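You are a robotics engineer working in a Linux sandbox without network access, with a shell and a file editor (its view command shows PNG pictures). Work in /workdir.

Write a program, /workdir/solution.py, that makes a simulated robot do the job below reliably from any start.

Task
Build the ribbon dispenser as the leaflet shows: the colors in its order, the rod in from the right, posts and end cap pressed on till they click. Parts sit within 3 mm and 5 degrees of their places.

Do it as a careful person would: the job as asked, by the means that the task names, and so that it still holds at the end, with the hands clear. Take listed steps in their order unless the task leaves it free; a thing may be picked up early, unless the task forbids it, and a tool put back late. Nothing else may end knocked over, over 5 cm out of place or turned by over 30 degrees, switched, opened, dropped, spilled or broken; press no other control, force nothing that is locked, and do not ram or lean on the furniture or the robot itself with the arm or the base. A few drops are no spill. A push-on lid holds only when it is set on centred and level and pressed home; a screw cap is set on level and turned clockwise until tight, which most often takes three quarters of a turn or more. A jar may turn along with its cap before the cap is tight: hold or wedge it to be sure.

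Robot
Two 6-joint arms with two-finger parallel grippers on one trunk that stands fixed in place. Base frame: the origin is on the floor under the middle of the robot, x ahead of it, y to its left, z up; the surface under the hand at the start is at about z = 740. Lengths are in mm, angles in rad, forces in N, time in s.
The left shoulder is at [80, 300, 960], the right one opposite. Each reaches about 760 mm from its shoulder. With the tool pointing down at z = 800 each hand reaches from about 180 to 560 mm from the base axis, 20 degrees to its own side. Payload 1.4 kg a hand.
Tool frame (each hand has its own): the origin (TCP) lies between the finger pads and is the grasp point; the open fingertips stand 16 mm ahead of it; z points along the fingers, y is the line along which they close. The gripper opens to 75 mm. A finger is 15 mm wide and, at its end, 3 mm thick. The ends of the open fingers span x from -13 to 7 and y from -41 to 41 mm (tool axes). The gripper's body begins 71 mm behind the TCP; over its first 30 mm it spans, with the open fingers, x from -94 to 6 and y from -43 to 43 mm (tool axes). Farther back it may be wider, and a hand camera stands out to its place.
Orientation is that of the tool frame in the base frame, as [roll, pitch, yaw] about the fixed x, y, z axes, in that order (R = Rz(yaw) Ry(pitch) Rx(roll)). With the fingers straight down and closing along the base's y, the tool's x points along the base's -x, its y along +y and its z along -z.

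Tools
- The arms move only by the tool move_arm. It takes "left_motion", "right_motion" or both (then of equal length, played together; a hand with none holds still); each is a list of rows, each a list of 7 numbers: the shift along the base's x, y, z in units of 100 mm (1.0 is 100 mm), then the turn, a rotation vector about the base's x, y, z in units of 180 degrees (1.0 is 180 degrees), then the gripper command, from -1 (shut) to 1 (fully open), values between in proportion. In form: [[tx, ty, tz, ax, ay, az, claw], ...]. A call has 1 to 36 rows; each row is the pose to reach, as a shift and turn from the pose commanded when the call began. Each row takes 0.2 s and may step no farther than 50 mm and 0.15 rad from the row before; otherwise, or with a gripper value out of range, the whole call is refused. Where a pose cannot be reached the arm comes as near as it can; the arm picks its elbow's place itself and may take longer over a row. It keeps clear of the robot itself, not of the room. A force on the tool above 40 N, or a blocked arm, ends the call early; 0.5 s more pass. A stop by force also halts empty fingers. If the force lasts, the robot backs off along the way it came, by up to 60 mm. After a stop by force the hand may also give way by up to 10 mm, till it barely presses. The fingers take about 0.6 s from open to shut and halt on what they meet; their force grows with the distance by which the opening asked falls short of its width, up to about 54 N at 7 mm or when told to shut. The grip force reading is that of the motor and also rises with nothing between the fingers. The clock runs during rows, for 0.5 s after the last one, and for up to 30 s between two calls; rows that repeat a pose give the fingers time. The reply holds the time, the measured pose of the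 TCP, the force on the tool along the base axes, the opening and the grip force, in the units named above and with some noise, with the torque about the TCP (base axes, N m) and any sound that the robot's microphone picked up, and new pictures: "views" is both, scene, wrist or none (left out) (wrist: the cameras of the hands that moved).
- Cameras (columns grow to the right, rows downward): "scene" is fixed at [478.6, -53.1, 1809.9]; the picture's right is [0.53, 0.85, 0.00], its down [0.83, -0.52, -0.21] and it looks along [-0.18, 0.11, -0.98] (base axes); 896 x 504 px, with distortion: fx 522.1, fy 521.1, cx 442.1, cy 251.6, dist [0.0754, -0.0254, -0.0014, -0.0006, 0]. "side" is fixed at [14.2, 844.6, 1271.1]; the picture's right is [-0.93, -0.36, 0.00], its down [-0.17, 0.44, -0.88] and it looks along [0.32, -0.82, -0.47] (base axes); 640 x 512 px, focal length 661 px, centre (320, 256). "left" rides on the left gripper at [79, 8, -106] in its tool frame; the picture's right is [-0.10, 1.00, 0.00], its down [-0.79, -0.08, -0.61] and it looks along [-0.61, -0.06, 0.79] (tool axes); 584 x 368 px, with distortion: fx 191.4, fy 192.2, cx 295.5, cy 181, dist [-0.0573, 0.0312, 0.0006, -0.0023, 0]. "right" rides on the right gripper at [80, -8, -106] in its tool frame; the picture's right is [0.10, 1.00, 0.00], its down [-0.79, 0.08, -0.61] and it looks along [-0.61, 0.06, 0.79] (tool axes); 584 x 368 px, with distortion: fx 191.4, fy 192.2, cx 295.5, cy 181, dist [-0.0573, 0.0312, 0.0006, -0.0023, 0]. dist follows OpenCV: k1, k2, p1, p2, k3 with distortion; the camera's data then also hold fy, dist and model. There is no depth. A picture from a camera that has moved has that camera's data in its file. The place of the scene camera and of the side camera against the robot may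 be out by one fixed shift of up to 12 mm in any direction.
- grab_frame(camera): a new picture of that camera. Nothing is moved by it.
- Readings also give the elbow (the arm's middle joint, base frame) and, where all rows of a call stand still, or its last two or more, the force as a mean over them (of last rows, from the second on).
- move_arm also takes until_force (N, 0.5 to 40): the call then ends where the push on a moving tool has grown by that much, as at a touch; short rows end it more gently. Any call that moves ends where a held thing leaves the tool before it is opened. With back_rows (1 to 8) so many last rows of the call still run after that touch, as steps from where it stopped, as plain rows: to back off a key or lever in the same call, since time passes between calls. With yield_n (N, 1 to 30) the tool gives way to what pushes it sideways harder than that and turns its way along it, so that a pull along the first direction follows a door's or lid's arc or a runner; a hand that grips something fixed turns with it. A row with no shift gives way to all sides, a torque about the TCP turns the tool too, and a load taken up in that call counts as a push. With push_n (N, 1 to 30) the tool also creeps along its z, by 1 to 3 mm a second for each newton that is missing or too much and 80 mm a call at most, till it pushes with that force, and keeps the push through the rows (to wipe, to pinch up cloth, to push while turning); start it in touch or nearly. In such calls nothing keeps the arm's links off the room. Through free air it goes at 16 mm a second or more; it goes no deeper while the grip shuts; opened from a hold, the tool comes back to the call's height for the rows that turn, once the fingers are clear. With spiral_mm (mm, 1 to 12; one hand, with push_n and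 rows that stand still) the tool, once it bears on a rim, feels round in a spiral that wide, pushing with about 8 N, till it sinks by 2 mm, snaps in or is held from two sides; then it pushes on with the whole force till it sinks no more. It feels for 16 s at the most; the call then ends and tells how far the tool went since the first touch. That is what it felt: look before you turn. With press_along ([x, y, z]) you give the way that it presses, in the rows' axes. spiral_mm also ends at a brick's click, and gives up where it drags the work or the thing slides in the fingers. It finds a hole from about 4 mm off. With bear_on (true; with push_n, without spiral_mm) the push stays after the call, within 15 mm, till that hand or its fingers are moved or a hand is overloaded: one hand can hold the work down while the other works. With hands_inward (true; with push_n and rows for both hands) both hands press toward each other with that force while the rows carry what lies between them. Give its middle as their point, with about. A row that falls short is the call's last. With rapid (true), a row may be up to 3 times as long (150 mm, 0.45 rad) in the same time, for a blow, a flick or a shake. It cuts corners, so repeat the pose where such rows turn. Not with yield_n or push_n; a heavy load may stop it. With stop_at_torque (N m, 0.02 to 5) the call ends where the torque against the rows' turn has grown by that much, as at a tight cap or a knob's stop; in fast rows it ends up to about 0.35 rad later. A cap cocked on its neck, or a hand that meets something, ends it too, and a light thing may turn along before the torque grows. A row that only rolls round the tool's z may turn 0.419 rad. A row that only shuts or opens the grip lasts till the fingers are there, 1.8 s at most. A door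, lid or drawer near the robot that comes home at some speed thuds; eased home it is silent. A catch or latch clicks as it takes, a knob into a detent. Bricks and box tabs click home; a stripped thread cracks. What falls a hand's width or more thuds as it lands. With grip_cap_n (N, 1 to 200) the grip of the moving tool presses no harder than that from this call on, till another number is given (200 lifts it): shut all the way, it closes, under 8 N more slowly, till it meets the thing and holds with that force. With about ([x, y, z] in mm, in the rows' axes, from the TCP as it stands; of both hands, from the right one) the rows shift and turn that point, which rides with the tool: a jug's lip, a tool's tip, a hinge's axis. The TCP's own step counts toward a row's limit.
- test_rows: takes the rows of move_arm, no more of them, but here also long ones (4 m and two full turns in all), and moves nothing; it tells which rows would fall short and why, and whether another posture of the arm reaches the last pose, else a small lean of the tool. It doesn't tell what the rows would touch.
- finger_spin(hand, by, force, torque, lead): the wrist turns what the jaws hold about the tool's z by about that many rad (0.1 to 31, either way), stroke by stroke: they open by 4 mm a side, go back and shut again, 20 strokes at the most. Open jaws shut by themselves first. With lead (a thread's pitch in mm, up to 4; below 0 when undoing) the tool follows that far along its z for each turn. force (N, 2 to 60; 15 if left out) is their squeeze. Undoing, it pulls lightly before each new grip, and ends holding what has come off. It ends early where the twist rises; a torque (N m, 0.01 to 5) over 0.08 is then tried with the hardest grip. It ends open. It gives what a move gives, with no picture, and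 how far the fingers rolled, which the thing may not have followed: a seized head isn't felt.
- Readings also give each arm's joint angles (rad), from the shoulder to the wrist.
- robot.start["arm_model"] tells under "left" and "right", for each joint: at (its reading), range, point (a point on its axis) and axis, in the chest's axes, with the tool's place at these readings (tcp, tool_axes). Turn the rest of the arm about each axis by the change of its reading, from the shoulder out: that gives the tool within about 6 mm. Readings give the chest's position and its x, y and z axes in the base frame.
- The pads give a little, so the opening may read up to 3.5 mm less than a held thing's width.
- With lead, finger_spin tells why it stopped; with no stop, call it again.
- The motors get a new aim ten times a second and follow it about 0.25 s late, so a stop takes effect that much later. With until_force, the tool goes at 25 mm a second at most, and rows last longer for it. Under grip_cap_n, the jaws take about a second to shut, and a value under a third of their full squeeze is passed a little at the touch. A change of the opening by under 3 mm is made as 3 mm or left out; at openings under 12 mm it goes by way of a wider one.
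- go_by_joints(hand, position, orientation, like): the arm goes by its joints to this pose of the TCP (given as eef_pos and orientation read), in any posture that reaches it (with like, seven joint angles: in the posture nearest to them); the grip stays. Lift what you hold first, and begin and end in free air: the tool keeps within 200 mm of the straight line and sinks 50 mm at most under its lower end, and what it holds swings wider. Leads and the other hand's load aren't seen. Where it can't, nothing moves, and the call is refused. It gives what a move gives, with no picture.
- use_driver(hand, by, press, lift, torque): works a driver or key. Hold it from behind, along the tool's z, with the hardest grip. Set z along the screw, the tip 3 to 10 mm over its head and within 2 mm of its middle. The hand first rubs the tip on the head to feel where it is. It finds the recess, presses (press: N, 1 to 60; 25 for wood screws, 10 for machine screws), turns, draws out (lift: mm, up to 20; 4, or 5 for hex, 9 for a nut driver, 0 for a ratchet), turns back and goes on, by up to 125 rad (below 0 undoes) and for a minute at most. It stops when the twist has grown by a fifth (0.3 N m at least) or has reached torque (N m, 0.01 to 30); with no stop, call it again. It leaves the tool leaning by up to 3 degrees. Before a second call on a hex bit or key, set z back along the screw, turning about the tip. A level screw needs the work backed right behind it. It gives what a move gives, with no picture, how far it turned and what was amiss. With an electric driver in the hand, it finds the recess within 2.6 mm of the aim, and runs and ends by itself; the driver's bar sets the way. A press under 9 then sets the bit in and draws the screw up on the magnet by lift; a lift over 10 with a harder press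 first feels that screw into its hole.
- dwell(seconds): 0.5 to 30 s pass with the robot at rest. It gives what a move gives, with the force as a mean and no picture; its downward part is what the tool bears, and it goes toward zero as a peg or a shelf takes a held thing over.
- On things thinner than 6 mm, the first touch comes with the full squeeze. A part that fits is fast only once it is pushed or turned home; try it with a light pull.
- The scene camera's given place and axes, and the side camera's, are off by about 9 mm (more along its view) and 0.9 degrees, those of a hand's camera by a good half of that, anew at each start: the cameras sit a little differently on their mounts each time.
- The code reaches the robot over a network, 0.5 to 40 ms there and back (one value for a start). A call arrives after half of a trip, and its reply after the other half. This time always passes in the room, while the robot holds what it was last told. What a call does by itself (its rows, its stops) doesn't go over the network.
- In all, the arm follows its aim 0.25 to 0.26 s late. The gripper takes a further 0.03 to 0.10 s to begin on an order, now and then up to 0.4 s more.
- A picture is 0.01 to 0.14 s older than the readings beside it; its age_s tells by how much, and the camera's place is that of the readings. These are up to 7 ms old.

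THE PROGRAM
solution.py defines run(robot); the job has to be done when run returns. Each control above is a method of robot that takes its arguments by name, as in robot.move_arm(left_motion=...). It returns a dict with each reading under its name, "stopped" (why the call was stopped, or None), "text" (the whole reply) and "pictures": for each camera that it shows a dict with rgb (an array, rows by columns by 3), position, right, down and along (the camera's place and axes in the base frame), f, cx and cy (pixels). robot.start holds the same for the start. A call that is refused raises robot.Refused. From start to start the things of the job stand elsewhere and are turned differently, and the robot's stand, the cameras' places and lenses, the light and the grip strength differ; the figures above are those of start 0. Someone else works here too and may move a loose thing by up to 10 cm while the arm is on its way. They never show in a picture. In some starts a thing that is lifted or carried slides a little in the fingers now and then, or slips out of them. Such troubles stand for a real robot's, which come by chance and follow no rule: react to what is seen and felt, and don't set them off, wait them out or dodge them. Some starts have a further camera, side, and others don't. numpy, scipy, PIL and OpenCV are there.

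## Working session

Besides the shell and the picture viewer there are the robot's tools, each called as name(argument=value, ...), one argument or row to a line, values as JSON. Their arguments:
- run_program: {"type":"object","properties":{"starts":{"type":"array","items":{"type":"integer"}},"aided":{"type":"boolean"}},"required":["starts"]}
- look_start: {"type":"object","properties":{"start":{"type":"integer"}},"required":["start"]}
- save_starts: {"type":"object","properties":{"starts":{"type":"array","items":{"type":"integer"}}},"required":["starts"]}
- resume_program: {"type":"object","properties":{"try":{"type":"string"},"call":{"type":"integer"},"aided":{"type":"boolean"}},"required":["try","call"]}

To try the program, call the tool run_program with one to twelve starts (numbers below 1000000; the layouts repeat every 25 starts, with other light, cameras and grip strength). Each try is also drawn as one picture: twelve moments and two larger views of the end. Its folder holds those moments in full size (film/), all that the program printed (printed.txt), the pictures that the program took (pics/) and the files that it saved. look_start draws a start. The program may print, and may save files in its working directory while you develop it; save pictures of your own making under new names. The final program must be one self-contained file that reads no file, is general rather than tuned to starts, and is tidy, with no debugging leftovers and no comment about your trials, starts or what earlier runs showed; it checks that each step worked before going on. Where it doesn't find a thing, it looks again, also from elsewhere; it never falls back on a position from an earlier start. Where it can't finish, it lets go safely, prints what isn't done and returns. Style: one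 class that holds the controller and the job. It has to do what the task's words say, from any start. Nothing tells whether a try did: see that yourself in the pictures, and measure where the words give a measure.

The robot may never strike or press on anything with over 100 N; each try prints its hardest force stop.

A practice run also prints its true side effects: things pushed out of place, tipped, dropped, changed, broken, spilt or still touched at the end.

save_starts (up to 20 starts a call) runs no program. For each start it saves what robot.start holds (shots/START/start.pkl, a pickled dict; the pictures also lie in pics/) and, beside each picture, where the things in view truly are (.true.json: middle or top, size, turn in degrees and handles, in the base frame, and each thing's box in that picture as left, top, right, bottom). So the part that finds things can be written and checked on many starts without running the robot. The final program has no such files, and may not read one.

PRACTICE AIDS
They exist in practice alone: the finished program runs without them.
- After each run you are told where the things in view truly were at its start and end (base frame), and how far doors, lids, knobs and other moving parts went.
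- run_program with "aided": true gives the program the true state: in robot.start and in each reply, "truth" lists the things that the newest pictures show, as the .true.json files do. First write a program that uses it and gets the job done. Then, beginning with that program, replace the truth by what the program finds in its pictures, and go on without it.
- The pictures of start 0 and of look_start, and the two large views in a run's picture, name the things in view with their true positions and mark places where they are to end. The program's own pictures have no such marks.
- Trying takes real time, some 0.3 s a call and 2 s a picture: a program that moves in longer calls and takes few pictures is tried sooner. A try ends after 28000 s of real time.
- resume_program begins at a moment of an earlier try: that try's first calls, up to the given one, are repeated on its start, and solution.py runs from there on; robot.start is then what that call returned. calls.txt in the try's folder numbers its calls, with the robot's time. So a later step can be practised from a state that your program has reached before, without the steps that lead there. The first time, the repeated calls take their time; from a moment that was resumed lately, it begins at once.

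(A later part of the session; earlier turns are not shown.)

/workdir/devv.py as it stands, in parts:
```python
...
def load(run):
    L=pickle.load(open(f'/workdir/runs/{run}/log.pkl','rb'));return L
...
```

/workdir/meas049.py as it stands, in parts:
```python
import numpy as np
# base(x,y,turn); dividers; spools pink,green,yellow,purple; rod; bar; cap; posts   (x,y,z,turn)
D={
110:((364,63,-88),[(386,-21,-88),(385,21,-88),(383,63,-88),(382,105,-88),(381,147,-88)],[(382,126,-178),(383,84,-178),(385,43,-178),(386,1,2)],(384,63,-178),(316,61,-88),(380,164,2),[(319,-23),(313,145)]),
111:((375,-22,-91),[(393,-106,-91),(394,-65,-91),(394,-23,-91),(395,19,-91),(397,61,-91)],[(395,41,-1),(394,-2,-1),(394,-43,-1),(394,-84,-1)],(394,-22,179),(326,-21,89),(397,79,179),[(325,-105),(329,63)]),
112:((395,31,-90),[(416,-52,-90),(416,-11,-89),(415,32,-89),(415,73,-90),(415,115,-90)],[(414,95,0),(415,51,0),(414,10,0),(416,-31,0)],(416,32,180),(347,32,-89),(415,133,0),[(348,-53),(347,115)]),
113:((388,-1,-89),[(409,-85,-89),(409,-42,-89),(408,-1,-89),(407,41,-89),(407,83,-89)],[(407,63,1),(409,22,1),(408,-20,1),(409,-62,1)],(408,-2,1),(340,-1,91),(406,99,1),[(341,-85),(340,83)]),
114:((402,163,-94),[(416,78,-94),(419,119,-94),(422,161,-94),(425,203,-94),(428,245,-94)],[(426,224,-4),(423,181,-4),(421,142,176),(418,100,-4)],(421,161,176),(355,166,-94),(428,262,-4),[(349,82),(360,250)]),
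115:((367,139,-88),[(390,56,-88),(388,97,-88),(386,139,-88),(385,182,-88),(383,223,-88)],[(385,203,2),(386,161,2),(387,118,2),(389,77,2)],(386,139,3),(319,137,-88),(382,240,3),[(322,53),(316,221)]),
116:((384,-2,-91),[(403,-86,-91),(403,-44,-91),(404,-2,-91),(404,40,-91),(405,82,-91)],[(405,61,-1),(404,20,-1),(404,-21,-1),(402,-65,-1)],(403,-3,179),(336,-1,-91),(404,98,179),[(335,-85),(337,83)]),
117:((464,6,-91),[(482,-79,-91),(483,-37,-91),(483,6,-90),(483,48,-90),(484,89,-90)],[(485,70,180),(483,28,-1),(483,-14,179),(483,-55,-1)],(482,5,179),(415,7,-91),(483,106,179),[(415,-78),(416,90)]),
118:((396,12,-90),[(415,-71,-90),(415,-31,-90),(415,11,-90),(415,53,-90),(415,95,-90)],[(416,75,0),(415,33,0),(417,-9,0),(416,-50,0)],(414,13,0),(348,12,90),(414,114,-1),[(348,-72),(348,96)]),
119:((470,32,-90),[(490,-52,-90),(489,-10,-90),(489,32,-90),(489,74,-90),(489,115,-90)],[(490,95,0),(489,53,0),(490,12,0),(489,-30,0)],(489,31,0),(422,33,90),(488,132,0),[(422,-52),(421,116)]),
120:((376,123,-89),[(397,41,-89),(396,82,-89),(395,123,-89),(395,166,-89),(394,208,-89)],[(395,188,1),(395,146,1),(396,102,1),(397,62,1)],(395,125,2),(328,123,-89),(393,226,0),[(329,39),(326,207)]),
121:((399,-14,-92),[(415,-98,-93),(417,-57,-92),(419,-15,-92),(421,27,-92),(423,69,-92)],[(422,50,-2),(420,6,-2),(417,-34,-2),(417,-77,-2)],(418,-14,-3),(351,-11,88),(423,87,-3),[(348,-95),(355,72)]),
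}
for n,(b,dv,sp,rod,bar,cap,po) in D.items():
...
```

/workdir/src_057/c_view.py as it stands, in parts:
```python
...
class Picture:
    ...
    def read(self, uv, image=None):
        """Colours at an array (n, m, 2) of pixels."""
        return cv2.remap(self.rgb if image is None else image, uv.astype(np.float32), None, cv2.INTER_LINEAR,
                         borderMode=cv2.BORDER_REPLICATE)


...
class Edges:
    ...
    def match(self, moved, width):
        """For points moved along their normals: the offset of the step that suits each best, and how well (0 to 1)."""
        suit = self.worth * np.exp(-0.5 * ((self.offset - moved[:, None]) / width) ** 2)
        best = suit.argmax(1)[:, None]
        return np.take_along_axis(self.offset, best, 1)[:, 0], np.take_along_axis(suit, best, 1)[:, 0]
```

run_program(
  starts=[134,135,136,137,138,139,140,141,142,143,144,145],
)

```text
start 134: the program ran to its end; ended at 720 s after 413 calls; force stops 0; side effects: none; picture: runs/057_start134/film.png
truly, at the start (base frame, mm): dispenser base middle [494.0, 25.0, 758.0], turned 146.0 degrees; white divider middle [326.0, 391.0, 779.0], turned -87.0 degrees; white divider middle [329.0, 346.0, 779.0], turned -87.0 degrees; white divider middle [331.0, 300.0, 779.0], turned -87.0 degrees; white divider middle [334.0, 254.0, 779.0], turned -87.0 degrees; white divider middle [336.0, 208.0, 779.0], turned -87.0 degrees; pink ribbon spool middle [449.0, 274.0, 776.0], turned 3.0 degrees; green ribbon spool middle [452.0, 210.0, 776.0], turned 3.0 degrees; yellow ribbon spool middle [441.0, 402.0, 776.0], turned 3.0 degrees; purple ribbon spool middle [445.0, 338.0, 776.0], turned 3.0 degrees; spool rod middle [518.0, -291.0, 764.0], turned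 -168.0 degrees; dark guide bar middle [453.0, -303.0, 760.0], turned -78.0 degrees; rod end cap middle [394.0, -391.0, 759.0], turned 12.0 degrees; brass guide post middle [341.0, -237.0, 756.0], turned 115.0 degrees; brass guide post middle [378.0, -288.0, 756.0], turned -86.0 degrees; spool board middle [386.0, 303.0, 750.0], turned -87.0 degrees
truly, at the end (base frame, mm): dispenser base middle [396.0, 10.0, 758.0], turned -91.0 degrees; white divider middle [415.0, -74.0, 785.0], turned -91.0 degrees; white divider middle [416.0, -32.0, 785.0], turned -90.0 degrees; white divider middle [416.0, 10.0, 785.0], turned -91.0 degrees; white divider middle [416.0, 52.0, 785.0], turned -90.0 degrees; white divider middle [417.0, 95.0, 785.0], turned -91.0 degrees; pink ribbon spool middle [417.0, 73.0, 794.0], turned -1.0 degrees; green ribbon spool middle [415.0, 31.0, 794.0], turned -1.0 degrees; yellow ribbon spool middle [416.0, -10.0, 794.0], turned 0.0 degrees; purple ribbon spool middle [416.0, -51.0, 794.0], turned -1.0 degrees; spool rod middle [415.0, 9.0, 794.0], turned 179.0 degrees; dark guide bar middle [348.0, 10.0, 791.0], turned 90.0 degrees; rod end cap middle [416.0, 110.0, 794.0], turned 0.0 degrees; brass guide post middle [349.0, 95.0, 781.0], turned -101.0 degrees; brass guide post middle [348.0, -73.0, 781.0], turned -54.0 degrees; rod board middle [448.0, -304.0, 752.0], turned -78.0 degrees
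The dispenser is built.

start 135: the program ran to its end; ended at 954 s after 494 calls; force stops 0; side effects: none; picture: runs/057_start135/film.png
truly, at the start (base frame, mm): dispenser base middle [481.0, 60.0, 758.0], turned 23.0 degrees; white divider middle [345.0, 468.0, 779.0], turned -89.0 degrees; white divider middle [345.0, 422.0, 779.0], turned -89.0 degrees; white divider middle [346.0, 376.0, 779.0], turned -89.0 degrees; white divider middle [347.0, 330.0, 779.0], turned -89.0 degrees; white divider middle [348.0, 284.0, 779.0], turned -89.0 degrees; pink ribbon spool middle [462.0, 346.0, 776.0], turned 1.0 degrees; green ribbon spool middle [463.0, 282.0, 776.0], turned 1.0 degrees; yellow ribbon spool middle [460.0, 474.0, 776.0], turned 1.0 degrees; purple ribbon spool middle [461.0, 410.0, 776.0], turned 1.0 degrees; spool rod middle [566.0, -215.0, 764.0], turned 178.0 degrees; dark guide bar middle [500.0, -211.0, 760.0], turned -92.0 degrees; rod end cap middle [421.0, -282.0, 759.0], turned -3.0 degrees; brass guide post middle [429.0, -150.0, 756.0], turned 23.0 degrees; brass guide post middle [422.0, -217.0, 756.0], turned -40.0 degrees; spool board middle [401.0, 377.0, 750.0], turned -89.0 degrees
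truly, at the end (base frame, mm): dispenser base middle [383.0, 64.0, 758.0], turned -89.0 degrees; white divider middle [404.0, 22.0, 785.0], turned -89.0 degrees; white divider middle [403.0, 64.0, 785.0], turned -89.0 degrees; white divider middle [405.0, -20.0, 785.0], turned -89.0 degrees; white divider middle [402.0, 107.0, 785.0], turned -89.0 degrees; white divider middle [401.0, 147.0, 785.0], turned -89.0 degrees; pink ribbon spool middle [402.0, 126.0, 794.0], turned -179.0 degrees; green ribbon spool middle [403.0, 87.0, 794.0], turned -179.0 degrees; yellow ribbon spool middle [403.0, 43.0, 794.0], turned 1.0 degrees; purple ribbon spool middle [405.0, 3.0, 794.0], turned -179.0 degrees; spool rod middle [404.0, 64.0, 794.0], turned -179.0 degrees; dark guide bar middle [335.0, 63.0, 791.0], turned -89.0 degrees; rod end cap middle [401.0, 165.0, 794.0], turned -180.0 degrees; brass guide post middle [337.0, -21.0, 781.0], turned 92.0 degrees; brass guide post middle [333.0, 147.0, 781.0], turned -87.0 degrees; spool board middle [401.0, 377.0, 750.0], turned -89.0 degrees
The dispenser is built.

start 136: the program ran to its end; ended at 678 s after 400 calls; force stops 0; side effects: none; picture: runs/057_start136/film.png
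truly, at the start (base frame, mm): dispenser base middle [463.0, -60.0, 758.0], turned -17.0 degrees; white divider middle [385.0, 345.0, 779.0], turned -93.0 degrees; white divider middle [383.0, 299.0, 779.0], turned -93.0 degrees; white divider middle [380.0, 253.0, 779.0], turned -93.0 degrees; white divider middle [378.0, 207.0, 779.0], turned -93.0 degrees; white divider middle [376.0, 161.0, 779.0], turned -93.0 degrees; pink ribbon spool middle [494.0, 215.0, 776.0], turned -3.0 degrees; green ribbon spool middle [491.0, 151.0, 776.0], turned -3.0 degrees; yellow ribbon spool middle [501.0, 343.0, 776.0], turned -3.0 degrees; purple ribbon spool middle [498.0, 279.0, 776.0], turned -3.0 degrees; spool rod middle [601.0, -323.0, 764.0], turned 177.0 degrees; dark guide bar middle [536.0, -319.0, 760.0], turned -93.0 degrees; rod end cap middle [457.0, -390.0, 759.0], turned -3.0 degrees; brass guide post middle [454.0, -219.0, 756.0], turned -9.0 degrees; brass guide post middle [471.0, -278.0, 756.0], turned -116.0 degrees; spool board middle [435.0, 250.0, 750.0], turned -93.0 degrees
truly, at the end (base frame, mm): dispenser base middle [381.0, -27.0, 758.0], turned -90.0 degrees; white divider middle [401.0, -112.0, 785.0], turned -90.0 degrees; white divider middle [401.0, -70.0, 785.0], turned -90.0 degrees; white divider middle [400.0, -28.0, 785.0], turned -90.0 degrees; white divider middle [401.0, 15.0, 785.0], turned -90.0 degrees; white divider middle [401.0, 57.0, 785.0], turned -90.0 degrees; pink ribbon spool middle [400.0, 35.0, 794.0], turned 0.0 degrees; green ribbon spool middle [400.0, -6.0, 794.0], turned 0.0 degrees; yellow ribbon spool middle [401.0, -49.0, 794.0], turned 0.0 degrees; purple ribbon spool middle [401.0, -90.0, 794.0],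 turned 0.0 degrees; spool rod middle [400.0, -28.0, 794.0], turned 180.0 degrees; dark guide bar middle [333.0, -27.0, 791.0], turned -90.0 degrees; rod end cap middle [401.0, 73.0, 794.0], turned 0.0 degrees; brass guide post middle [333.0, 56.0, 781.0], turned -21.0 degrees; brass guide post middle [333.0, -112.0, 781.0], turned 129.0 degrees; rod board middle [531.0, -318.0, 752.0], turned -93.0 degrees
The dispenser is built.

start 137: the program ran to its end; ended at 583 s after 342 calls; force stops 0; side effects: none; picture: runs/057_start137/film.png
truly, at the start (base frame, mm): dispenser base middle [348.0, 60.0, 758.0], turned 133.0 degrees; white divider middle [322.0, 479.0, 779.0], turned -86.0 degrees; white divider middle [325.0, 433.0, 779.0], turned -86.0 degrees; white divider middle [328.0, 387.0, 779.0], turned -86.0 degrees; white divider middle [331.0, 341.0, 779.0], turned -86.0 degrees; white divider middle [334.0, 296.0, 779.0], turned -86.0 degrees; pink ribbon spool middle [446.0, 363.0, 776.0], turned 4.0 degrees; green ribbon spool middle [450.0, 299.0, 776.0], turned 4.0 degrees; yellow ribbon spool middle [438.0, 491.0, 776.0], turned 4.0 degrees; purple ribbon spool middle [442.0, 427.0, 776.0], turned 4.0 degrees; spool rod middle [488.0, -239.0, 764.0], turned -180.0 degrees; dark guide bar middle [422.0, -238.0, 760.0], turned -90.0 degrees; rod end cap middle [347.0, -313.0, 759.0], turned 0.0 degrees; brass guide post middle [347.0, -158.0, 763.0], turned 90.0 degrees; brass guide post middle [348.0, -198.0, 756.0], turned -162.0 degrees; rod board middle [417.0, -238.0, 752.0], turned -90.0 degrees
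truly, at the end (base frame, mm): dispenser base middle [381.0, 34.0, 758.0], turned -89.0 degrees; white divider middle [402.0, -48.0, 785.0], turned -89.0 degrees; white divider middle [401.0, -8.0, 785.0], turned -89.0 degrees; white divider middle [401.0, 34.0, 785.0], turned -89.0 degrees; white divider middle [400.0, 76.0, 785.0], turned -89.0 degrees; white divider middle [399.0, 118.0, 785.0], turned -89.0 degrees; pink ribbon spool middle [400.0, 97.0, 794.0], turned 1.0 degrees; green ribbon spool middle [401.0, 57.0, 794.0], turned 1.0 degrees; yellow ribbon spool middle [401.0, 15.0, 794.0], turned 0.0 degrees; purple ribbon spool middle [402.0, -28.0, 794.0], turned 1.0 degrees; spool rod middle [400.0, 36.0, 794.0], turned -179.0 degrees; dark guide bar middle [333.0, 34.0, 791.0], turned -89.0 degrees; rod end cap middle [398.0, 137.0, 794.0], turned 1.0 degrees; brass guide post middle [332.0, 117.0, 781.0], turned -150.0 degrees; brass guide post middle [334.0, -51.0, 781.0], turned -136.0 degrees; spool board middle [383.0, 391.0, 750.0], turned -86.0 degrees
The dispenser is built.

start 138: the program ran to its end; ended at 701 s after 401 calls; force stops 0; side effects: none; picture: runs/057_start138/film.png
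truly, at the start (base frame, mm): dispenser base middle [448.0, -2.0, 758.0], turned 16.0 degrees; white divider middle [346.0, 361.0, 779.0], turned -81.0 degrees; white divider middle [353.0, 316.0, 779.0], turned -81.0 degrees; white divider middle [361.0, 270.0, 779.0], turned -81.0 degrees; white divider middle [368.0, 225.0, 779.0], turned -81.0 degrees; white divider middle [375.0, 180.0, 779.0], turned -81.0 degrees; pink ribbon spool middle [480.0, 258.0, 776.0], turned 9.0 degrees; green ribbon spool middle [491.0, 194.0, 776.0], turned 9.0 degrees; yellow ribbon spool middle [459.0, 384.0, 776.0], turned 9.0 degrees; purple ribbon spool middle [470.0, 321.0, 776.0], turned 9.0 degrees; spool rod middle [549.0, -317.0, 764.0], turned -175.0 degrees; dark guide bar middle [484.0, -322.0, 760.0], turned -85.0 degrees; rod end cap middle [416.0, -404.0, 759.0], turned 5.0 degrees; brass guide post middle [375.0, -221.0, 756.0], turned 133.0 degrees; brass guide post middle [429.0, -279.0, 756.0], turned 164.0 degrees; spool board middle [415.0, 279.0, 750.0], turned -81.0 degrees
truly, at the end (base frame, mm): dispenser base middle [396.0, 1.0, 758.0], turned -91.0 degrees; white divider middle [415.0, -83.0, 785.0], turned -91.0 degrees; white divider middle [415.0, -41.0, 785.0], turned -91.0 degrees; white divider middle [416.0, 1.0, 785.0], turned -91.0 degrees; white divider middle [416.0, 42.0, 785.0], turned -91.0 degrees; white divider middle [417.0, 85.0, 785.0], turned -91.0 degrees; pink ribbon spool middle [416.0, 63.0, 794.0], turned -1.0 degrees; green ribbon spool middle [416.0, 20.0, 794.0], turned -1.0 degrees; yellow ribbon spool middle [417.0, -20.0, 794.0], turned 180.0 degrees; purple ribbon spool middle [416.0, -61.0, 794.0], turned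 -1.0 degrees; spool rod middle [415.0, 0.0, 794.0], turned 179.0 degrees; dark guide bar middle [348.0, 2.0, 791.0], turned 89.0 degrees; rod end cap middle [416.0, 101.0, 794.0], turned -1.0 degrees; brass guide post middle [349.0, 86.0, 781.0], turned -16.0 degrees; brass guide post middle [347.0, -82.0, 781.0], turned 5.0 degrees; rod board middle [477.0, -323.0, 752.0], turned -85.0 degrees
The dispenser is built.

start 139: the program ran to its end; ended at 856 s after 460 calls; force stops 0; side effects: none; picture: runs/057_start139/film.png
truly, at the start (base frame, mm): dispenser base middle [331.0, 151.0, 758.0], turned -159.0 degrees; white divider middle [259.0, 568.0, 779.0], turned -82.0 degrees; white divider middle [265.0, 522.0, 779.0], turned -82.0 degrees; white divider middle [271.0, 477.0, 779.0], turned -82.0 degrees; white divider middle [277.0, 431.0, 779.0], turned -82.0 degrees; white divider middle [284.0, 386.0, 779.0], turned -82.0 degrees; pink ribbon spool middle [390.0, 461.0, 776.0], turned 8.0 degrees; green ribbon spool middle [399.0, 397.0, 776.0], turned 8.0 degrees; yellow ribbon spool middle [373.0, 587.0, 776.0], turned 8.0 degrees; purple ribbon spool middle [382.0, 524.0, 776.0], turned 8.0 degrees; spool rod middle [436.0, -111.0, 764.0], turned 180.0 degrees; dark guide bar middle [370.0, -109.0, 760.0], turned -90.0 degrees; rod end cap middle [294.0, -184.0, 759.0], turned 0.0 degrees; brass guide post middle [276.0, 0.0, 756.0], turned -153.0 degrees; brass guide post middle [323.0, -65.0, 756.0], turned -90.0 degrees; rod board middle [365.0, -109.0, 752.0], turned -90.0 degrees
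truly, at the end (base frame, mm): dispenser base middle [395.0, 166.0, 758.0], turned -90.0 degrees; white divider middle [415.0, 82.0, 785.0], turned -90.0 degrees; white divider middle [415.0, 125.0, 785.0], turned -90.0 degrees; white divider middle [415.0, 167.0, 785.0], turned -90.0 degrees; white divider middle [415.0, 209.0, 785.0], turned -90.0 degrees; white divider middle [414.0, 250.0, 785.0], turned -90.0 degrees; pink ribbon spool middle [414.0, 228.0, 794.0], turned 1.0 degrees; green ribbon spool middle [415.0, 188.0, 794.0], turned 0.0 degrees; yellow ribbon spool middle [416.0, 146.0, 794.0], turned -180.0 degrees; purple ribbon spool middle [415.0, 103.0, 794.0], turned 0.0 degrees; spool rod middle [414.0, 166.0, 794.0], turned -180.0 degrees; dark guide bar middle [347.0, 167.0, 791.0], turned -90.0 degrees; rod end cap middle [413.0, 267.0, 794.0], turned 0.0 degrees; brass guide post middle [347.0, 250.0, 781.0], turned 17.0 degrees; brass guide post middle [348.0, 82.0, 781.0], turned -109.0 degrees; spool board middle [326.0, 484.0, 750.0], turned -82.0 degrees
The dispenser is built.

start 140: the program ran to its end; ended at 656 s after 381 calls; force stops 0; side effects: none; picture: runs/057_start140/film.png
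truly, at the start (base frame, mm): dispenser base middle [414.0, 189.0, 758.0], turned 26.0 degrees; white divider middle [350.0, 543.0, 779.0], turned -74.0 degrees; white divider middle [363.0, 498.0, 779.0], turned -74.0 degrees; white divider middle [376.0, 454.0, 779.0], turned -74.0 degrees; white divider middle [388.0, 410.0, 779.0], turned -74.0 degrees; white divider middle [401.0, 366.0, 779.0], turned -74.0 degrees; pink ribbon spool middle [496.0, 455.0, 776.0], turned 16.0 degrees; green ribbon spool middle [514.0, 394.0, 776.0], turned 16.0 degrees; yellow ribbon spool middle [461.0, 578.0, 776.0], turned 16.0 degrees; purple ribbon spool middle [478.0, 517.0, 776.0], turned 16.0 degrees; spool rod middle [535.0, -89.0, 764.0], turned -162.0 degrees; dark guide bar middle [473.0, -108.0, 760.0], turned -72.0 degrees; rod end cap middle [424.0, -203.0, 759.0], turned 18.0 degrees; brass guide post middle [400.0, -38.0, 756.0], turned -95.0 degrees; brass guide post middle [432.0, -93.0, 756.0], turned 48.0 degrees; spool board middle [429.0, 469.0, 750.0], turned -74.0 degrees
truly, at the end (base frame, mm): dispenser base middle [355.0, 138.0, 758.0], turned -88.0 degrees; white divider middle [378.0, 54.0, 785.0], turned -88.0 degrees; white divider middle [377.0, 97.0, 785.0], turned -88.0 degrees; white divider middle [376.0, 139.0, 785.0], turned -88.0 degrees; white divider middle [374.0, 181.0, 785.0], turned -88.0 degrees; white divider middle [373.0, 222.0, 785.0], turned -88.0 degrees; pink ribbon spool middle [374.0, 201.0, 794.0], turned -178.0 degrees; green ribbon spool middle [375.0, 160.0, 794.0], turned -178.0 degrees; yellow ribbon spool middle [376.0, 118.0, 794.0], turned -178.0 degrees; purple ribbon spool middle [377.0, 77.0, 794.0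], turned -178.0 degrees; spool rod middle [377.0, 138.0, 794.0], turned -178.0 degrees; dark guide bar middle [307.0, 136.0, 791.0], turned -88.0 degrees; rod end cap middle [374.0, 238.0, 794.0], turned 2.0 degrees; brass guide post middle [310.0, 52.0, 781.0], turned -27.0 degrees; brass guide post middle [305.0, 220.0, 781.0], turned 57.0 degrees; spool board middle [429.0, 469.0, 750.0], turned -74.0 degrees
The dispenser is built.

start 141: the program ran to its end; ended at 696 s after 386 calls; force stops 0; side effects: none; picture: runs/057_start141/film.png
truly, at the start (base frame, mm): dispenser base middle [355.0, -37.0, 758.0], turned 67.0 degrees; white divider middle [335.0, 376.0, 779.0], turned -97.0 degrees; white divider middle [330.0, 331.0, 779.0], turned -97.0 degrees; white divider middle [325.0, 285.0, 779.0], turned -97.0 degrees; white divider middle [319.0, 239.0, 779.0], turned -97.0 degrees; white divider middle [314.0, 194.0, 779.0], turned -97.0 degrees; pink ribbon spool middle [436.0, 240.0, 776.0], turned -7.0 degrees; green ribbon spool middle [429.0, 176.0, 776.0], turned -7.0 degrees; yellow ribbon spool middle [451.0, 367.0, 776.0], turned -7.0 degrees; purple ribbon spool middle [443.0, 303.0, 776.0], turned -7.0 degrees; spool rod middle [482.0, -331.0, 764.0], turned 173.0 degrees; dark guide bar middle [417.0, -322.0, 760.0], turned -97.0 degrees; rod end cap middle [333.0, -387.0, 759.0], turned -7.0 degrees; brass guide post middle [353.0, -233.0, 763.0], turned 83.0 degrees; brass guide post middle [346.0, -269.0, 756.0], turned 125.0 degrees; spool board middle [379.0, 279.0, 750.0], turned -97.0 degrees
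truly, at the end (base frame, mm): dispenser base middle [388.0, -2.0, 758.0], turned -89.0 degrees; white divider middle [410.0, -86.0, 785.0], turned -89.0 degrees; white divider middle [409.0, -44.0, 785.0], turned -89.0 degrees; white divider middle [408.0, -2.0, 785.0], turned -88.0 degrees; white divider middle [407.0, 40.0, 785.0], turned -89.0 degrees; white divider middle [406.0, 81.0, 785.0], turned -89.0 degrees; pink ribbon spool middle [407.0, 61.0, 794.0], turned 1.0 degrees; green ribbon spool middle [408.0, 20.0, 794.0], turned 1.0 degrees; yellow ribbon spool middle [408.0, -23.0, 794.0], turned 1.0 degrees; purple ribbon spool middle [409.0, -63.0, 794.0], turned 1.0 degrees; spool rod middle [407.0, -2.0, 794.0], turned -179.0 degrees; dark guide bar middle [340.0, -3.0, 791.0], turned -89.0 degrees; rod end cap middle [405.0, 99.0, 794.0], turned 1.0 degrees; brass guide post middle [342.0, -87.0, 781.0], turned 26.0 degrees; brass guide post middle [338.0, 81.0, 781.0], turned -179.0 degrees; rod board middle [412.0, -321.0, 752.0], turned -97.0 degrees
The dispenser is built.

start 142: the program ran to its end; ended at 778 s after 435 calls; force stops 0; side effects: none; picture: runs/057_start142/film.png
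truly, at the start (base frame, mm): dispenser base middle [563.0, 12.0, 758.0], turned -7.0 degrees; white divider middle [486.0, 416.0, 779.0], turned -99.0 degrees; white divider middle [478.0, 370.0, 779.0], turned -99.0 degrees; white divider middle [471.0, 325.0, 779.0], turned -99.0 degrees; white divider middle [464.0, 280.0, 779.0], turned -99.0 degrees; white divider middle [456.0, 234.0, 779.0], turned -99.0 degrees; pink ribbon spool middle [580.0, 275.0, 776.0], turned -9.0 degrees; green ribbon spool middle [570.0, 211.0, 776.0], turned -9.0 degrees; yellow ribbon spool middle [601.0, 401.0, 776.0], turned -9.0 degrees; purple ribbon spool middle [591.0, 338.0, 776.0], turned -9.0 degrees; spool rod middle [628.0, -227.0, 764.0], turned -157.0 degrees; dark guide bar middle [567.0, -251.0, 760.0], turned -67.0 degrees; rod end cap middle [526.0, -350.0, 759.0], turned 23.0 degrees; brass guide post middle [482.0, -249.0, 756.0], turned -42.0 degrees; brass guide post middle [535.0, -281.0, 756.0], turned -160.0 degrees; spool board middle [525.0, 316.0, 750.0], turned -99.0 degrees
truly, at the end (base frame, mm): dispenser base middle [459.0, 7.0, 758.0], turned -89.0 degrees; white divider middle [479.0, -76.0, 785.0], turned -89.0 degrees; white divider middle [479.0, -35.0, 785.0], turned -89.0 degrees; white divider middle [479.0, 7.0, 785.0], turned -89.0 degrees; white divider middle [478.0, 49.0, 785.0], turned -89.0 degrees; white divider middle [478.0, 92.0, 785.0], turned -89.0 degrees; pink ribbon spool middle [478.0, 72.0, 794.0], turned -179.0 degrees; green ribbon spool middle [477.0, 29.0, 794.0], turned 1.0 degrees; yellow ribbon spool middle [478.0, -13.0, 794.0], turned 1.0 degrees; purple ribbon spool middle [480.0, -55.0, 794.0], turned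 1.0 degrees; spool rod middle [479.0, 7.0, 794.0], turned -180.0 degrees; dark guide bar middle [411.0, 7.0, 791.0], turned -89.0 degrees; rod end cap middle [478.0, 108.0, 794.0], turned -180.0 degrees; brass guide post middle [409.0, 90.0, 781.0], turned 128.0 degrees; brass guide post middle [412.0, -78.0, 781.0], turned -161.0 degrees; rod board middle [561.0, -254.0, 752.0], turned -67.0 degrees
The dispenser is built.

start 143: the program ran to its end; ended at 814 s after 448 calls; force stops 0; side effects: none; picture: runs/057_start143/film.png
truly, at the start (base frame, mm): dispenser base middle [470.0, 27.0, 758.0], turned -127.0 degrees; white divider middle [348.0, 429.0, 779.0], turned -91.0 degrees; white divider middle [347.0, 383.0, 779.0], turned -91.0 degrees; white divider middle [346.0, 337.0, 779.0], turned -91.0 degrees; white divider middle [345.0, 291.0, 779.0], turned -91.0 degrees; white divider middle [345.0, 245.0, 779.0], turned -91.0 degrees; pink ribbon spool middle [462.0, 303.0, 776.0], turned -1.0 degrees; green ribbon spool middle [460.0, 239.0, 776.0], turned -1.0 degrees; yellow ribbon spool middle [464.0, 431.0, 776.0], turned -1.0 degrees; purple ribbon spool middle [463.0, 367.0, 776.0], turned -1.0 degrees; spool rod middle [517.0, -287.0, 764.0], turned -169.0 degrees; dark guide bar middle [452.0, -298.0, 760.0], turned -79.0 degrees; rod end cap middle [392.0, -386.0, 759.0], turned 11.0 degrees; brass guide post middle [356.0, -252.0, 756.0], turned -33.0 degrees; brass guide post middle [370.0, -316.0, 756.0], turned -11.0 degrees; rod board middle [447.0, -299.0, 752.0], turned -79.0 degrees
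truly, at the end (base frame, mm): dispenser base middle [406.0, 14.0, 758.0], turned -90.0 degrees; white divider middle [426.0, -70.0, 785.0], turned -90.0 degrees; white divider middle [426.0, -28.0, 785.0], turned -90.0 degrees; white divider middle [425.0, 14.0, 785.0], turned -90.0 degrees; white divider middle [425.0, 56.0, 785.0], turned -90.0 degrees; white divider middle [425.0, 97.0, 785.0], turned -90.0 degrees; pink ribbon spool middle [426.0, 78.0, 794.0], turned 0.0 degrees; green ribbon spool middle [425.0, 36.0, 794.0], turned 0.0 degrees; yellow ribbon spool middle [426.0, -7.0, 794.0], turned 0.0 degrees; purple ribbon spool middle [426.0, -47.0, 794.0], turned 1.0 degrees; spool rod middle [425.0, 13.0, 794.0], turned -180.0 degrees; dark guide bar middle [358.0, 13.0, 791.0], turned 90.0 degrees; rod end cap middle [424.0, 114.0, 794.0], turned 0.0 degrees; brass guide post middle [358.0, -70.0, 781.0], turned -18.0 degrees; brass guide post middle [358.0, 98.0, 781.0], turned 176.0 degrees; rod board middle [447.0, -299.0, 752.0], turned -79.0 degrees
The dispenser is built.

start 144: the program ran to its end; ended at 888 s after 527 calls; force stops 0; side effects: none; picture: runs/057_start144/film.png
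truly, at the start (base frame, mm): dispenser base middle [536.0, 67.0, 758.0], turned 148.0 degrees; white divider middle [493.0, 458.0, 779.0], turned -98.0 degrees; white divider middle [487.0, 412.0, 779.0], turned -98.0 degrees; white divider middle [480.0, 367.0, 779.0], turned -98.0 degrees; white divider middle [473.0, 321.0, 779.0], turned -98.0 degrees; white divider middle [467.0, 276.0, 779.0], turned -98.0 degrees; pink ribbon spool middle [590.0, 318.0, 776.0], turned -8.0 degrees; green ribbon spool middle [581.0, 255.0, 776.0], turned -8.0 degrees; yellow ribbon spool middle [609.0, 445.0, 776.0], turned -8.0 degrees; purple ribbon spool middle [599.0, 382.0, 776.0], turned -8.0 degrees; spool rod middle [617.0, -220.0, 764.0], turned -171.0 degrees; dark guide bar middle [552.0, -229.0, 760.0], turned -81.0 degrees; rod end cap middle [490.0, -315.0, 759.0], turned 9.0 degrees; brass guide post middle [466.0, -162.0, 763.0], turned 99.0 degrees; brass guide post middle [477.0, -215.0, 756.0], turned 136.0 degrees; rod board middle [547.0, -230.0, 752.0], turned -81.0 degrees
truly, at the end (base frame, mm): dispenser base middle [474.0, 33.0, 758.0], turned -91.0 degrees; white divider middle [492.0, -51.0, 785.0], turned -91.0 degrees; white divider middle [493.0, -9.0, 785.0], turned -91.0 degrees; white divider middle [494.0, 33.0, 785.0], turned -91.0 degrees; white divider middle [495.0, 75.0, 785.0], turned -91.0 degrees; white divider middle [496.0, 116.0, 785.0], turned -91.0 degrees; pink ribbon spool middle [496.0, 97.0, 794.0], turned 179.0 degrees; green ribbon spool middle [493.0, 53.0, 794.0], turned -1.0 degrees; yellow ribbon spool middle [493.0, 12.0, 794.0], turned 179.0 degrees; purple ribbon spool middle [492.0, -30.0, 794.0], turned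 -1.0 degrees; spool rod middle [495.0, 33.0, 794.0], turned 179.0 degrees; dark guide bar middle [426.0, 35.0, 791.0], turned -91.0 degrees; rod end cap middle [497.0, 134.0, 794.0], turned -1.0 degrees; brass guide post middle [428.0, 118.0, 781.0], turned 106.0 degrees; brass guide post middle [424.0, -50.0, 781.0], turned 75.0 degrees; rod board middle [547.0, -231.0, 752.0], turned -81.0 degrees
The dispenser is built.

start 145: the program ran to its end; ended at 935 s after 548 calls; force stops 0; side effects: none; picture: runs/057_start145/film.png
truly, at the start (base frame, mm): dispenser base middle [471.0, 181.0, 758.0], turned 159.0 degrees; white divider middle [346.0, 575.0, 779.0], turned -81.0 degrees; white divider middle [354.0, 529.0, 779.0], turned -81.0 degrees; white divider middle [361.0, 484.0, 779.0], turned -81.0 degrees; white divider middle [369.0, 439.0, 779.0], turned -81.0 degrees; white divider middle [376.0, 393.0, 779.0], turned -81.0 degrees; pink ribbon spool middle [481.0, 471.0, 776.0], turned 9.0 degrees; green ribbon spool middle [491.0, 408.0, 776.0], turned 9.0 degrees; yellow ribbon spool middle [460.0, 598.0, 776.0], turned 9.0 degrees; purple ribbon spool middle [471.0, 534.0, 776.0], turned 9.0 degrees; spool rod middle [520.0, -130.0, 764.0], turned -172.0 degrees; dark guide bar middle [454.0, -138.0, 760.0], turned -82.0 degrees; rod end cap middle [390.0, -223.0, 759.0], turned 8.0 degrees; brass guide post middle [374.0, -100.0, 756.0], turned 174.0 degrees; brass guide post middle [402.0, -133.0, 756.0], turned 8.0 degrees; rod board middle [449.0, -139.0, 752.0], turned -82.0 degrees
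truly, at the end (base frame, mm): dispenser base middle [380.0, 124.0, 758.0], turned -89.0 degrees; white divider middle [402.0, 41.0, 785.0], turned -89.0 degrees; white divider middle [401.0, 83.0, 785.0], turned -89.0 degrees; white divider middle [400.0, 125.0, 785.0], turned -89.0 degrees; white divider middle [399.0, 166.0, 785.0], turned -89.0 degrees; white divider middle [398.0, 208.0, 785.0], turned -89.0 degrees; pink ribbon spool middle [400.0, 186.0, 794.0], turned -179.0 degrees; green ribbon spool middle [400.0, 146.0, 794.0], turned -179.0 degrees; yellow ribbon spool middle [399.0, 103.0, 794.0], turned -179.0 degrees; purple ribbon spool middle [400.0, 63.0, 794.0], turned -179.0 degrees; spool rod middle [400.0, 125.0, 794.0], turned -179.0 degrees; dark guide bar middle [332.0, 123.0, 791.0], turned -89.0 degrees; rod end cap middle [398.0, 226.0, 794.0], turned 1.0 degrees; brass guide post middle [331.0, 208.0, 781.0], turned -109.0 degrees; brass guide post middle [333.0, 40.0, 781.0], turned 94.0 degrees; spool board middle [416.0, 493.0, 750.0], turned -81.0 degrees
The dispenser is built.
```

```bash
cd /workdir && python3 - <<'E'
src=open('meas049.py').read()
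tail=src[src.index('for n,'):]
D='''import numpy as np
D={
134:((396,10,-91),[(415,-74,-91),(416,-32,-90),(416,10,-91),(416,52,-90),(417,95,-91)],[(417,73,-1),(415,31,-1),(416,-10,0),(416,-51,-1)],(415,9,179),(348,10,90),(416,110,0),[(348,-73),(349,95)]),
135:((383,64,-89),[(405,-20,-89),(404,22,-89),(403,64,-89),(402,107,-89),(401,147,-89)],[(402,126,-179),(403,87,-179),(403,43,1),(405,3,-179)],(404,64,-179),(335,63,-89),(401,165,-180),[(337,-21),(333,147)]),
136:((381,-27,-90),[(401,-112,-90),(401,-70,-90),(400,-28,-90),(401,15,-90),(401,57,-90)],[(400,35,0),(400,-6,0),(401,-49,0),(401,-90,0)],(400,-28,180),(333,-27,-90),(401,73,0),[(333,-112),(333,56)]),
137:((381,34,-89),[(402,-48,-89),(401,-8,-89),(401,34,-89),(400,76,-89),(399,118,-89)],[(400,97,1),(401,57,1),(401,15,0),(402,-28,1)],(400,36,-179),(333,34,-89),(398,137,1),[(334,-51),(332,117)]),
138:((396,1,-91),[(415,-83,-91),(415,-41,-91),(416,1,-91),(416,42,-91),(417,85,-91)],[(416,63,-1),(416,20,-1),(417,-20,180),(416,-61,-1)],(415,0,179),(348,2,89),(416,101,-1),[(347,-82),(349,86)]),
139:((395,166,-90),[(415,82,-90),(415,125,-90),(415,167,-90),(415,209,-90),(414,250,-90)],[(414,228,1),(415,188,0),(416,146,-180),(415,103,0)],(414,166,-180),(347,167,-90),(413,267,0),[(348,82),(347,250)]),
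140:((355,138,-88),[(378,54,-88),(377,97,-88),(376,139,-88),(374,181,-88),(373,222,-88)],[(374,201,-178),(375,160,-178),(376,118,-178),(377,77,-178)],(377,138,-178),(307,136,-88),(374,238,2),[(310,52),(305,220)]),
141:((388,-2,-89),[(410,-86,-89),(409,-44,-89),(408,-2,-88),(407,40,-89),(406,81,-89)],[(407,61,1),(408,20,1),(408,-23,1),(409,-63,1)],(407,-2,-179),(340,-3,-89),(405,99,1),[(342,-87),(338,81)]),
142:((459,7,-89),[(479,-76,-89),(479,-35,-89),(479,7,-89),(478,49,-89),(478,92,-89)],[(478,72,-179),(477,29,1),(478,-13,1),(480,-55,1)],(479,7,-180),(411,7,-89),(478,108,-180),[(412,-78),(409,90)]),
143:((406,14,-90),[(426,-70,-90),(426,-28,-90),(425,14,-90),(425,56,-90),(425,97,-90)],[(426,78,0),(425,36,0),(426,-7,0),(426,-47,1)],(425,13,-180),(358,13,90),(424,114,0),[(358,-70),(358,98)]),
144:((474,33,-91),[(492,-51,-91),(493,-9,-91),(494,33,-91),(495,75,-91),(496,116,-91)],[(496,97,179),(493,53,-1),(493,12,179),(492,-30,-1)],(495,33,179),(426,35,-91),(497,134,-1),[(424,-50),(428,118)]),
145:((380,124,-89),[(402,41,-89),(401,83,-89),(400,125,-89),(399,166,-89),(398,208,-89)],[(400,186,-179),(400,146,-179),(399,103,-179),(400,63,-179)],(400,125,-179),(332,123,-89),(398,226,1),[(333,40),(331,208)]),
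}
'''
open('meas057.py','w').write(D+tail)
E
python3 meas057.py; for d in runs/057_*; do echo "== $d: $(cat $d/printed.txt | tr '\n' ' ' | cut -c1-200)"; awk 'NR>3' $d/calls.txt | grep "dwell\|go_by" | cut -c1-40 | tr '\n' ';'; echo; done
```

```text
134 div 0.9 spools [0.5 1.5 0.7 1.6] rod [ 1.4 -1.3] cap [-99.6  -0.9] bar 0.8 turn 1
135 div 1.5 spools [1.6 1.5 0.8 1.5] rod [0.6 1. ] cap [-100.4    0.4] bar 0.0 turn 1
136 div 1.1 spools [1.1 1.2 0.3 0.7] rod [ 0.3 -1. ] cap [-100.7    0. ] bar 0.7 turn 0
137 div 2.0 spools [0.3 2.1 2.1 1.1] rod [-2.1 -1. ] cap [-103.1   -1.8] bar 0.9 turn 1
138 div 1.2 spools [1.3 2.1 1.3 1.2] rod [ 1.1 -1. ] cap [-99.9  -1.2] bar 0.1 turn 1
139 div 0.9 spools [1.6 0.7 0.9 0.8] rod [ 0.3 -1.3] cap [-100.7   -1.7] bar 1.1 turn 1
140 div 1.0 spools [0.6 0.9 0.8 1.8] rod [0.3 1.7] cap [-99.8   1.7] bar 0.4 turn 0
141 div 1.5 spools [0.8 0.7 0.8 1.5] rod [ 0.5 -1. ] cap [-100.5   -0.6] bar 0.0 turn 1
142 div 1.4 spools [1.8 1.5 1.3 0.8] rod [0.3 0.3] cap [-100.7    1.1] bar 1.0 turn 1
143 div 1.4 spools [1.  1.4 0.  2. ] rod [ 1. -1.] cap [-100.   -2.] bar 1.0 turn 1
144 div 0.6 spools [1.7 1.5 0.7 0.7] rod [-0.6  1. ] cap [-101.6    0.6] bar 1.0 turn 0
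145 div 1.2 spools [1.8 0.5 1.4 1.6] rod [-0.4  0. ] cap [-101.4   -0.8] bar 0.8 turn 0
== runs/057_start134: The dispenser is built. 

== runs/057_start135: The dispenser is built. 
77 130.6 s dwell;79 132.4 s go_by_joints;81 134.3 s go_by_joints;
== runs/057_start136: The dispenser is built. 

== runs/057_start137: The dispenser is built. 

== runs/057_start138: The dispenser is built. 

== runs/057_start139: The dispenser is built. 
76 125.0 s dwell;78 126.9 s go_by_joints;80 128.8 s go_by_joints;389 702.9 s dwell;391 705.0 s go_by_joints;393 706.9 s go_by_joints;
== runs/057_start140: The dispenser is built. 

== runs/057_start141: The dispenser is built. 
262 460.3 s dwell;
== runs/057_start142: The dispenser is built. 

== runs/057_start143: The dispenser is built. 

== runs/057_start144: The dispenser is built. 
20 45.6 s go_by_joints;166 238.9 s dwell;210 297.7 s dwell;212 300.0 s go_by_joints;214 301.9 s go_by_joints;
== runs/057_start145: The dispenser is built. 
105 155.2 s dwell;379 594.0 s dwell;
```

View /workdir/runs/057_start145/film.png

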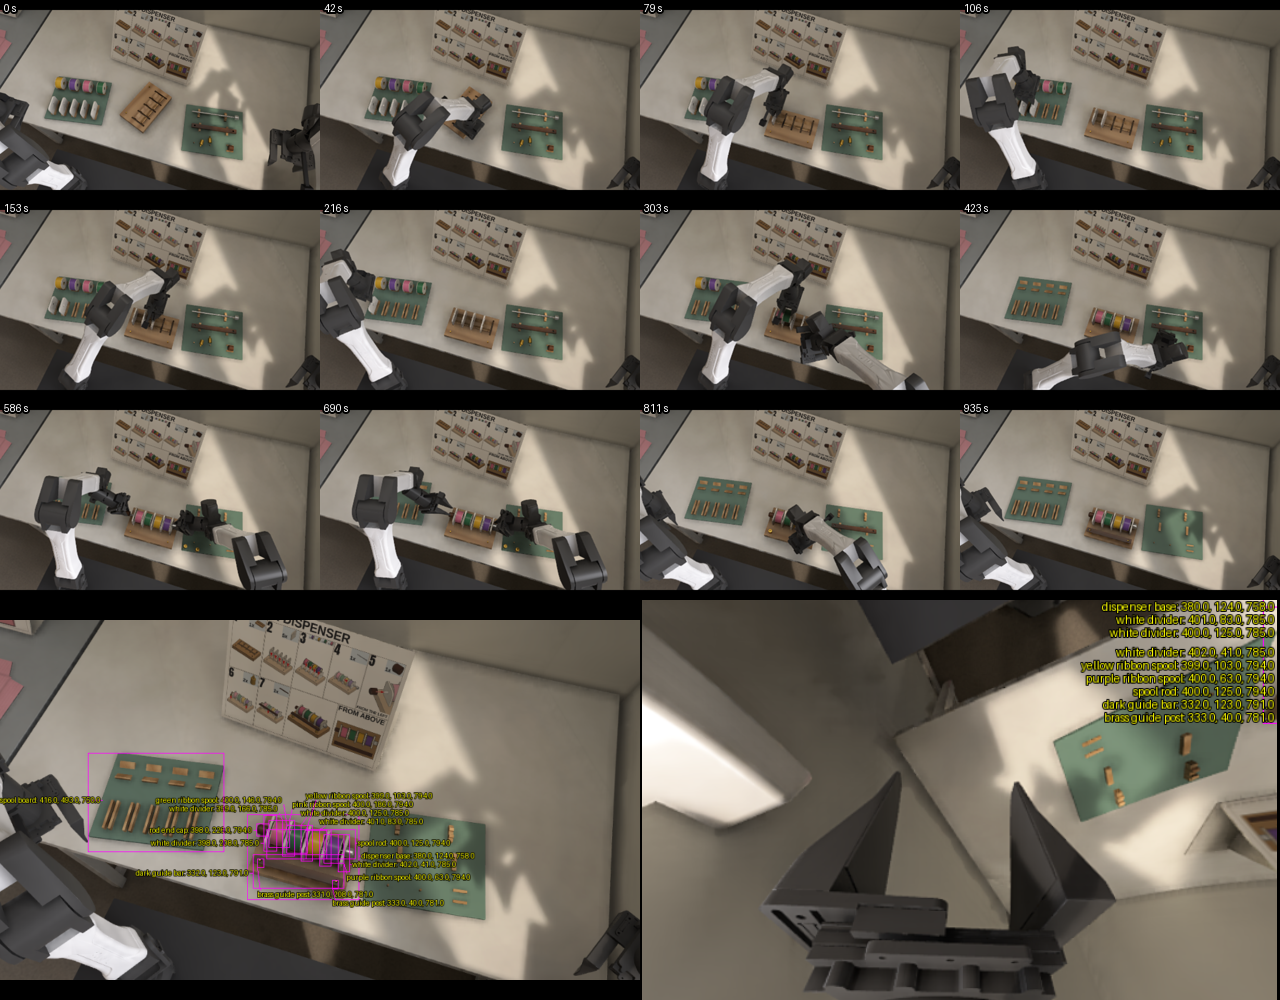

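```bash
cd /workdir && tail -12 runs/057_start137/calls.txt | tr '\n' ';'; echo; cat > t81.py <<'E'
import glob,pickle,sys,re,numpy as np
class U(pickle.Unpickler):
    def find_class(s,m,n):
        try: return super().find_class(m,n)
        except Exception: return type(n,(),{})
R=[]
for d in sorted(sum((glob.glob(f'runs/{n}_start*') for n in sys.argv[1:]),[])):
    last=None;k=0
    for l in open(d+'/log.txt'):
        if m:=re.match(r'\s+v(\d+) ',l): last=int(m[1])
        if 'PLAY' in l:
            est=np.array(l[l.index('[')+1:l.index(']')].split(),float)
            if len(est)<7: continue
            T=[t for i in (last-1,last) for t in U(open(f'{d}/snap{i:03d}.pkl','rb')).load()[3] or []]
            N=lambda n:[t for t in T if n in t['name']]
            if not N('end cap'): continue
            b=N('dispenser base')[0];a=np.radians(b['yaw']);ax=np.array([np.cos(a),np.sin(a),0])
            X=lambda t:(np.array(t['centre'])-b['centre'])@ax
            dv=sorted({round(X(t),2):t for t in N('divider')}.values(),key=X)
            zero=np.mean([0]+[X(t)-42*round(X(t)/42) for t in dv if t['tilt']<1])
            rod=(X(N('spool rod')[0])+X(N('end cap')[0])+101)/2-zero
            raw=est[6]+0.6*(int(d[5:8])>=54)
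            R.append((rod,raw,est[0],dv[0]['tilt'],dv[-1]['tilt'],k,d[5:]));k+=1
for r in sorted(R): print('rod %+.1f  cap est %+.1f  div est %+.1f  tilts %d %d  #%d %s'%r)
A=np.array([r[:3] for r in R]);p=np.polyfit(A[:,0],A[:,1],1);print(p,np.std(A[:,1]-np.polyval(p,A[:,0])))
E
python3 t81.py 051 052 054 055 056
```

```text
331 552.4 s move_arm;332 553.3 s move_arm;333 554.4 s move_arm;334 556.0 s move_arm;335 556.0 s grab_frame;336 561.9 s move_arm;337 567.5 s move_arm;338 567.5 s grab_frame;339 573.8 s move_arm;340 578.1 s move_arm;341 578.1 s grab_frame;342 582.8 s move_arm;
rod -1.9  cap est -0.6  div est -0.9  tilts 0 4  #2 051_start112
rod -1.7  cap est -0.8  div est -0.9  tilts 0 4  #1 051_start112
rod -1.1  cap est -0.1  div est -1.0  tilts 0 3  #0 055_start21
rod -0.9  cap est -0.2  div est -1.3  tilts 0 4  #0 055_start9
rod -0.8  cap est +0.5  div est -0.3  tilts 0 3  #0 055_start128
rod -0.6  cap est +0.3  div est -0.6  tilts 0 3  #0 056_start131
rod -0.6  cap est +0.4  div est -0.7  tilts 0 3  #0 055_start131
rod -0.6  cap est +0.4  div est -0.4  tilts 0 1  #0 055_start112
rod -0.2  cap est +0.3  div est -0.9  tilts 1 3  #1 054_start120
rod -0.2  cap est +0.3  div est -0.8  tilts 1 3  #2 054_start120
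rod -0.1  cap est +0.4  div est -0.8  tilts 1 3  #0 054_start120
rod -0.1  cap est +0.5  div est -0.4  tilts 1 2  #1 055_start21
rod -0.1  cap est +0.8  div est +0.1  tilts 2 3  #0 054_start21
rod -0.0  cap est +0.8  div est +0.1  tilts 0 0  #2 052_start118
rod +0.4  cap est +1.4  div est +0.1  tilts 1 0  #0 052_start121
rod +0.5  cap est +0.8  div est +0.0  tilts 0 0  #1 055_start112
rod +0.6  cap est +1.2  div est +0.1  tilts 3 0  #1 051_start118
rod +0.7  cap est +0.9  div est +0.2  tilts 2 0  #2 056_start131
rod +0.7  cap est +1.0  div est +0.2  tilts 2 0  #3 056_start131
rod +0.7  cap est +0.8  div est -0.5  tilts 0 2  #1 051_start115
rod +0.8  cap est +1.3  div est -0.8  tilts 2 3  #0 054_start131
rod +0.8  cap est +1.0  div est +0.1  tilts 1 1  #1 056_start131
rod +0.8  cap est +1.5  div est +0.3  tilts 1 0  #0 052_start113
rod +0.8  cap est +1.1  div est +0.4  tilts 0 0  #1 052_start113
rod +0.9  cap est +0.7  div est +0.3  tilts 0 0  #1 054_start132
rod +0.9  cap est +1.8  div est +0.1  tilts 0 0  #0 052_start115
rod +0.9  cap est +1.1  div est -0.0  tilts 2 1  #1 054_start21
rod +1.0  cap est +1.0  div est +0.2  tilts 0 0  #1 052_start115
rod +1.0  cap est +1.3  div est +0.2  tilts 0 0  #0 052_start118
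rod +1.0  cap est +2.2  div est +0.3  tilts 0 0  #1 052_start118
rod +1.1  cap est +1.3  div est -0.0  tilts 0 0  #2 055_start9
rod +1.1  cap est +1.7  div est +0.3  tilts 0 0  #1 055_start9
rod +1.1  cap est +1.3  div est +0.1  tilts 1 0  #1 051_start110
rod +1.2  cap est +1.5  div est -0.3  tilts 1 2  #3 055_start128
rod +1.3  cap est +0.7  div est -0.7  tilts 2 3  #1 054_start131
rod +1.3  cap est +1.9  div est -0.7  tilts 0 3  #1 054_start128
rod +1.3  cap est +1.8  div est -0.4  tilts 0 2  #2 054_start128
rod +1.3  cap est +1.3  div est +0.3  tilts 0 0  #0 052_start110
rod +1.4  cap est +1.5  div est -0.8  tilts 2 3  #0 054_start3
rod +1.5  cap est +1.4  div est +0.1  tilts 1 0  #1 052_start112
rod +1.8  cap est +1.2  div est +0.1  tilts 0 0  #2 054_start132
rod +1.9  cap est +2.2  div est +0.2  tilts 0 0  #0 051_start115
rod +2.1  cap est +2.8  div est +0.1  tilts 0 0  #0 051_start110
rod +2.2  cap est +2.6  div est +0.1  tilts 0 0  #0 051_start112
rod +2.3  cap est +2.2  div est +2.0  tilts 1 3  #1 055_start128
rod +2.5  cap est +2.3  div est +0.2  tilts 0 0  #0 051_start118
rod +2.6  cap est +3.6  div est +0.8  tilts 0 0  #0 052_start112
rod +2.8  cap est +2.7  div est -0.9  tilts 3 3  #0 054_start132
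rod +3.2  cap est +3.5  div est +0.1  tilts 0 0  #2 055_start128
rod +3.3  cap est +3.7  div est +0.2  tilts 1 0  #0 054_start128
[0.78296323 0.62679196] 0.36863345604430797
```

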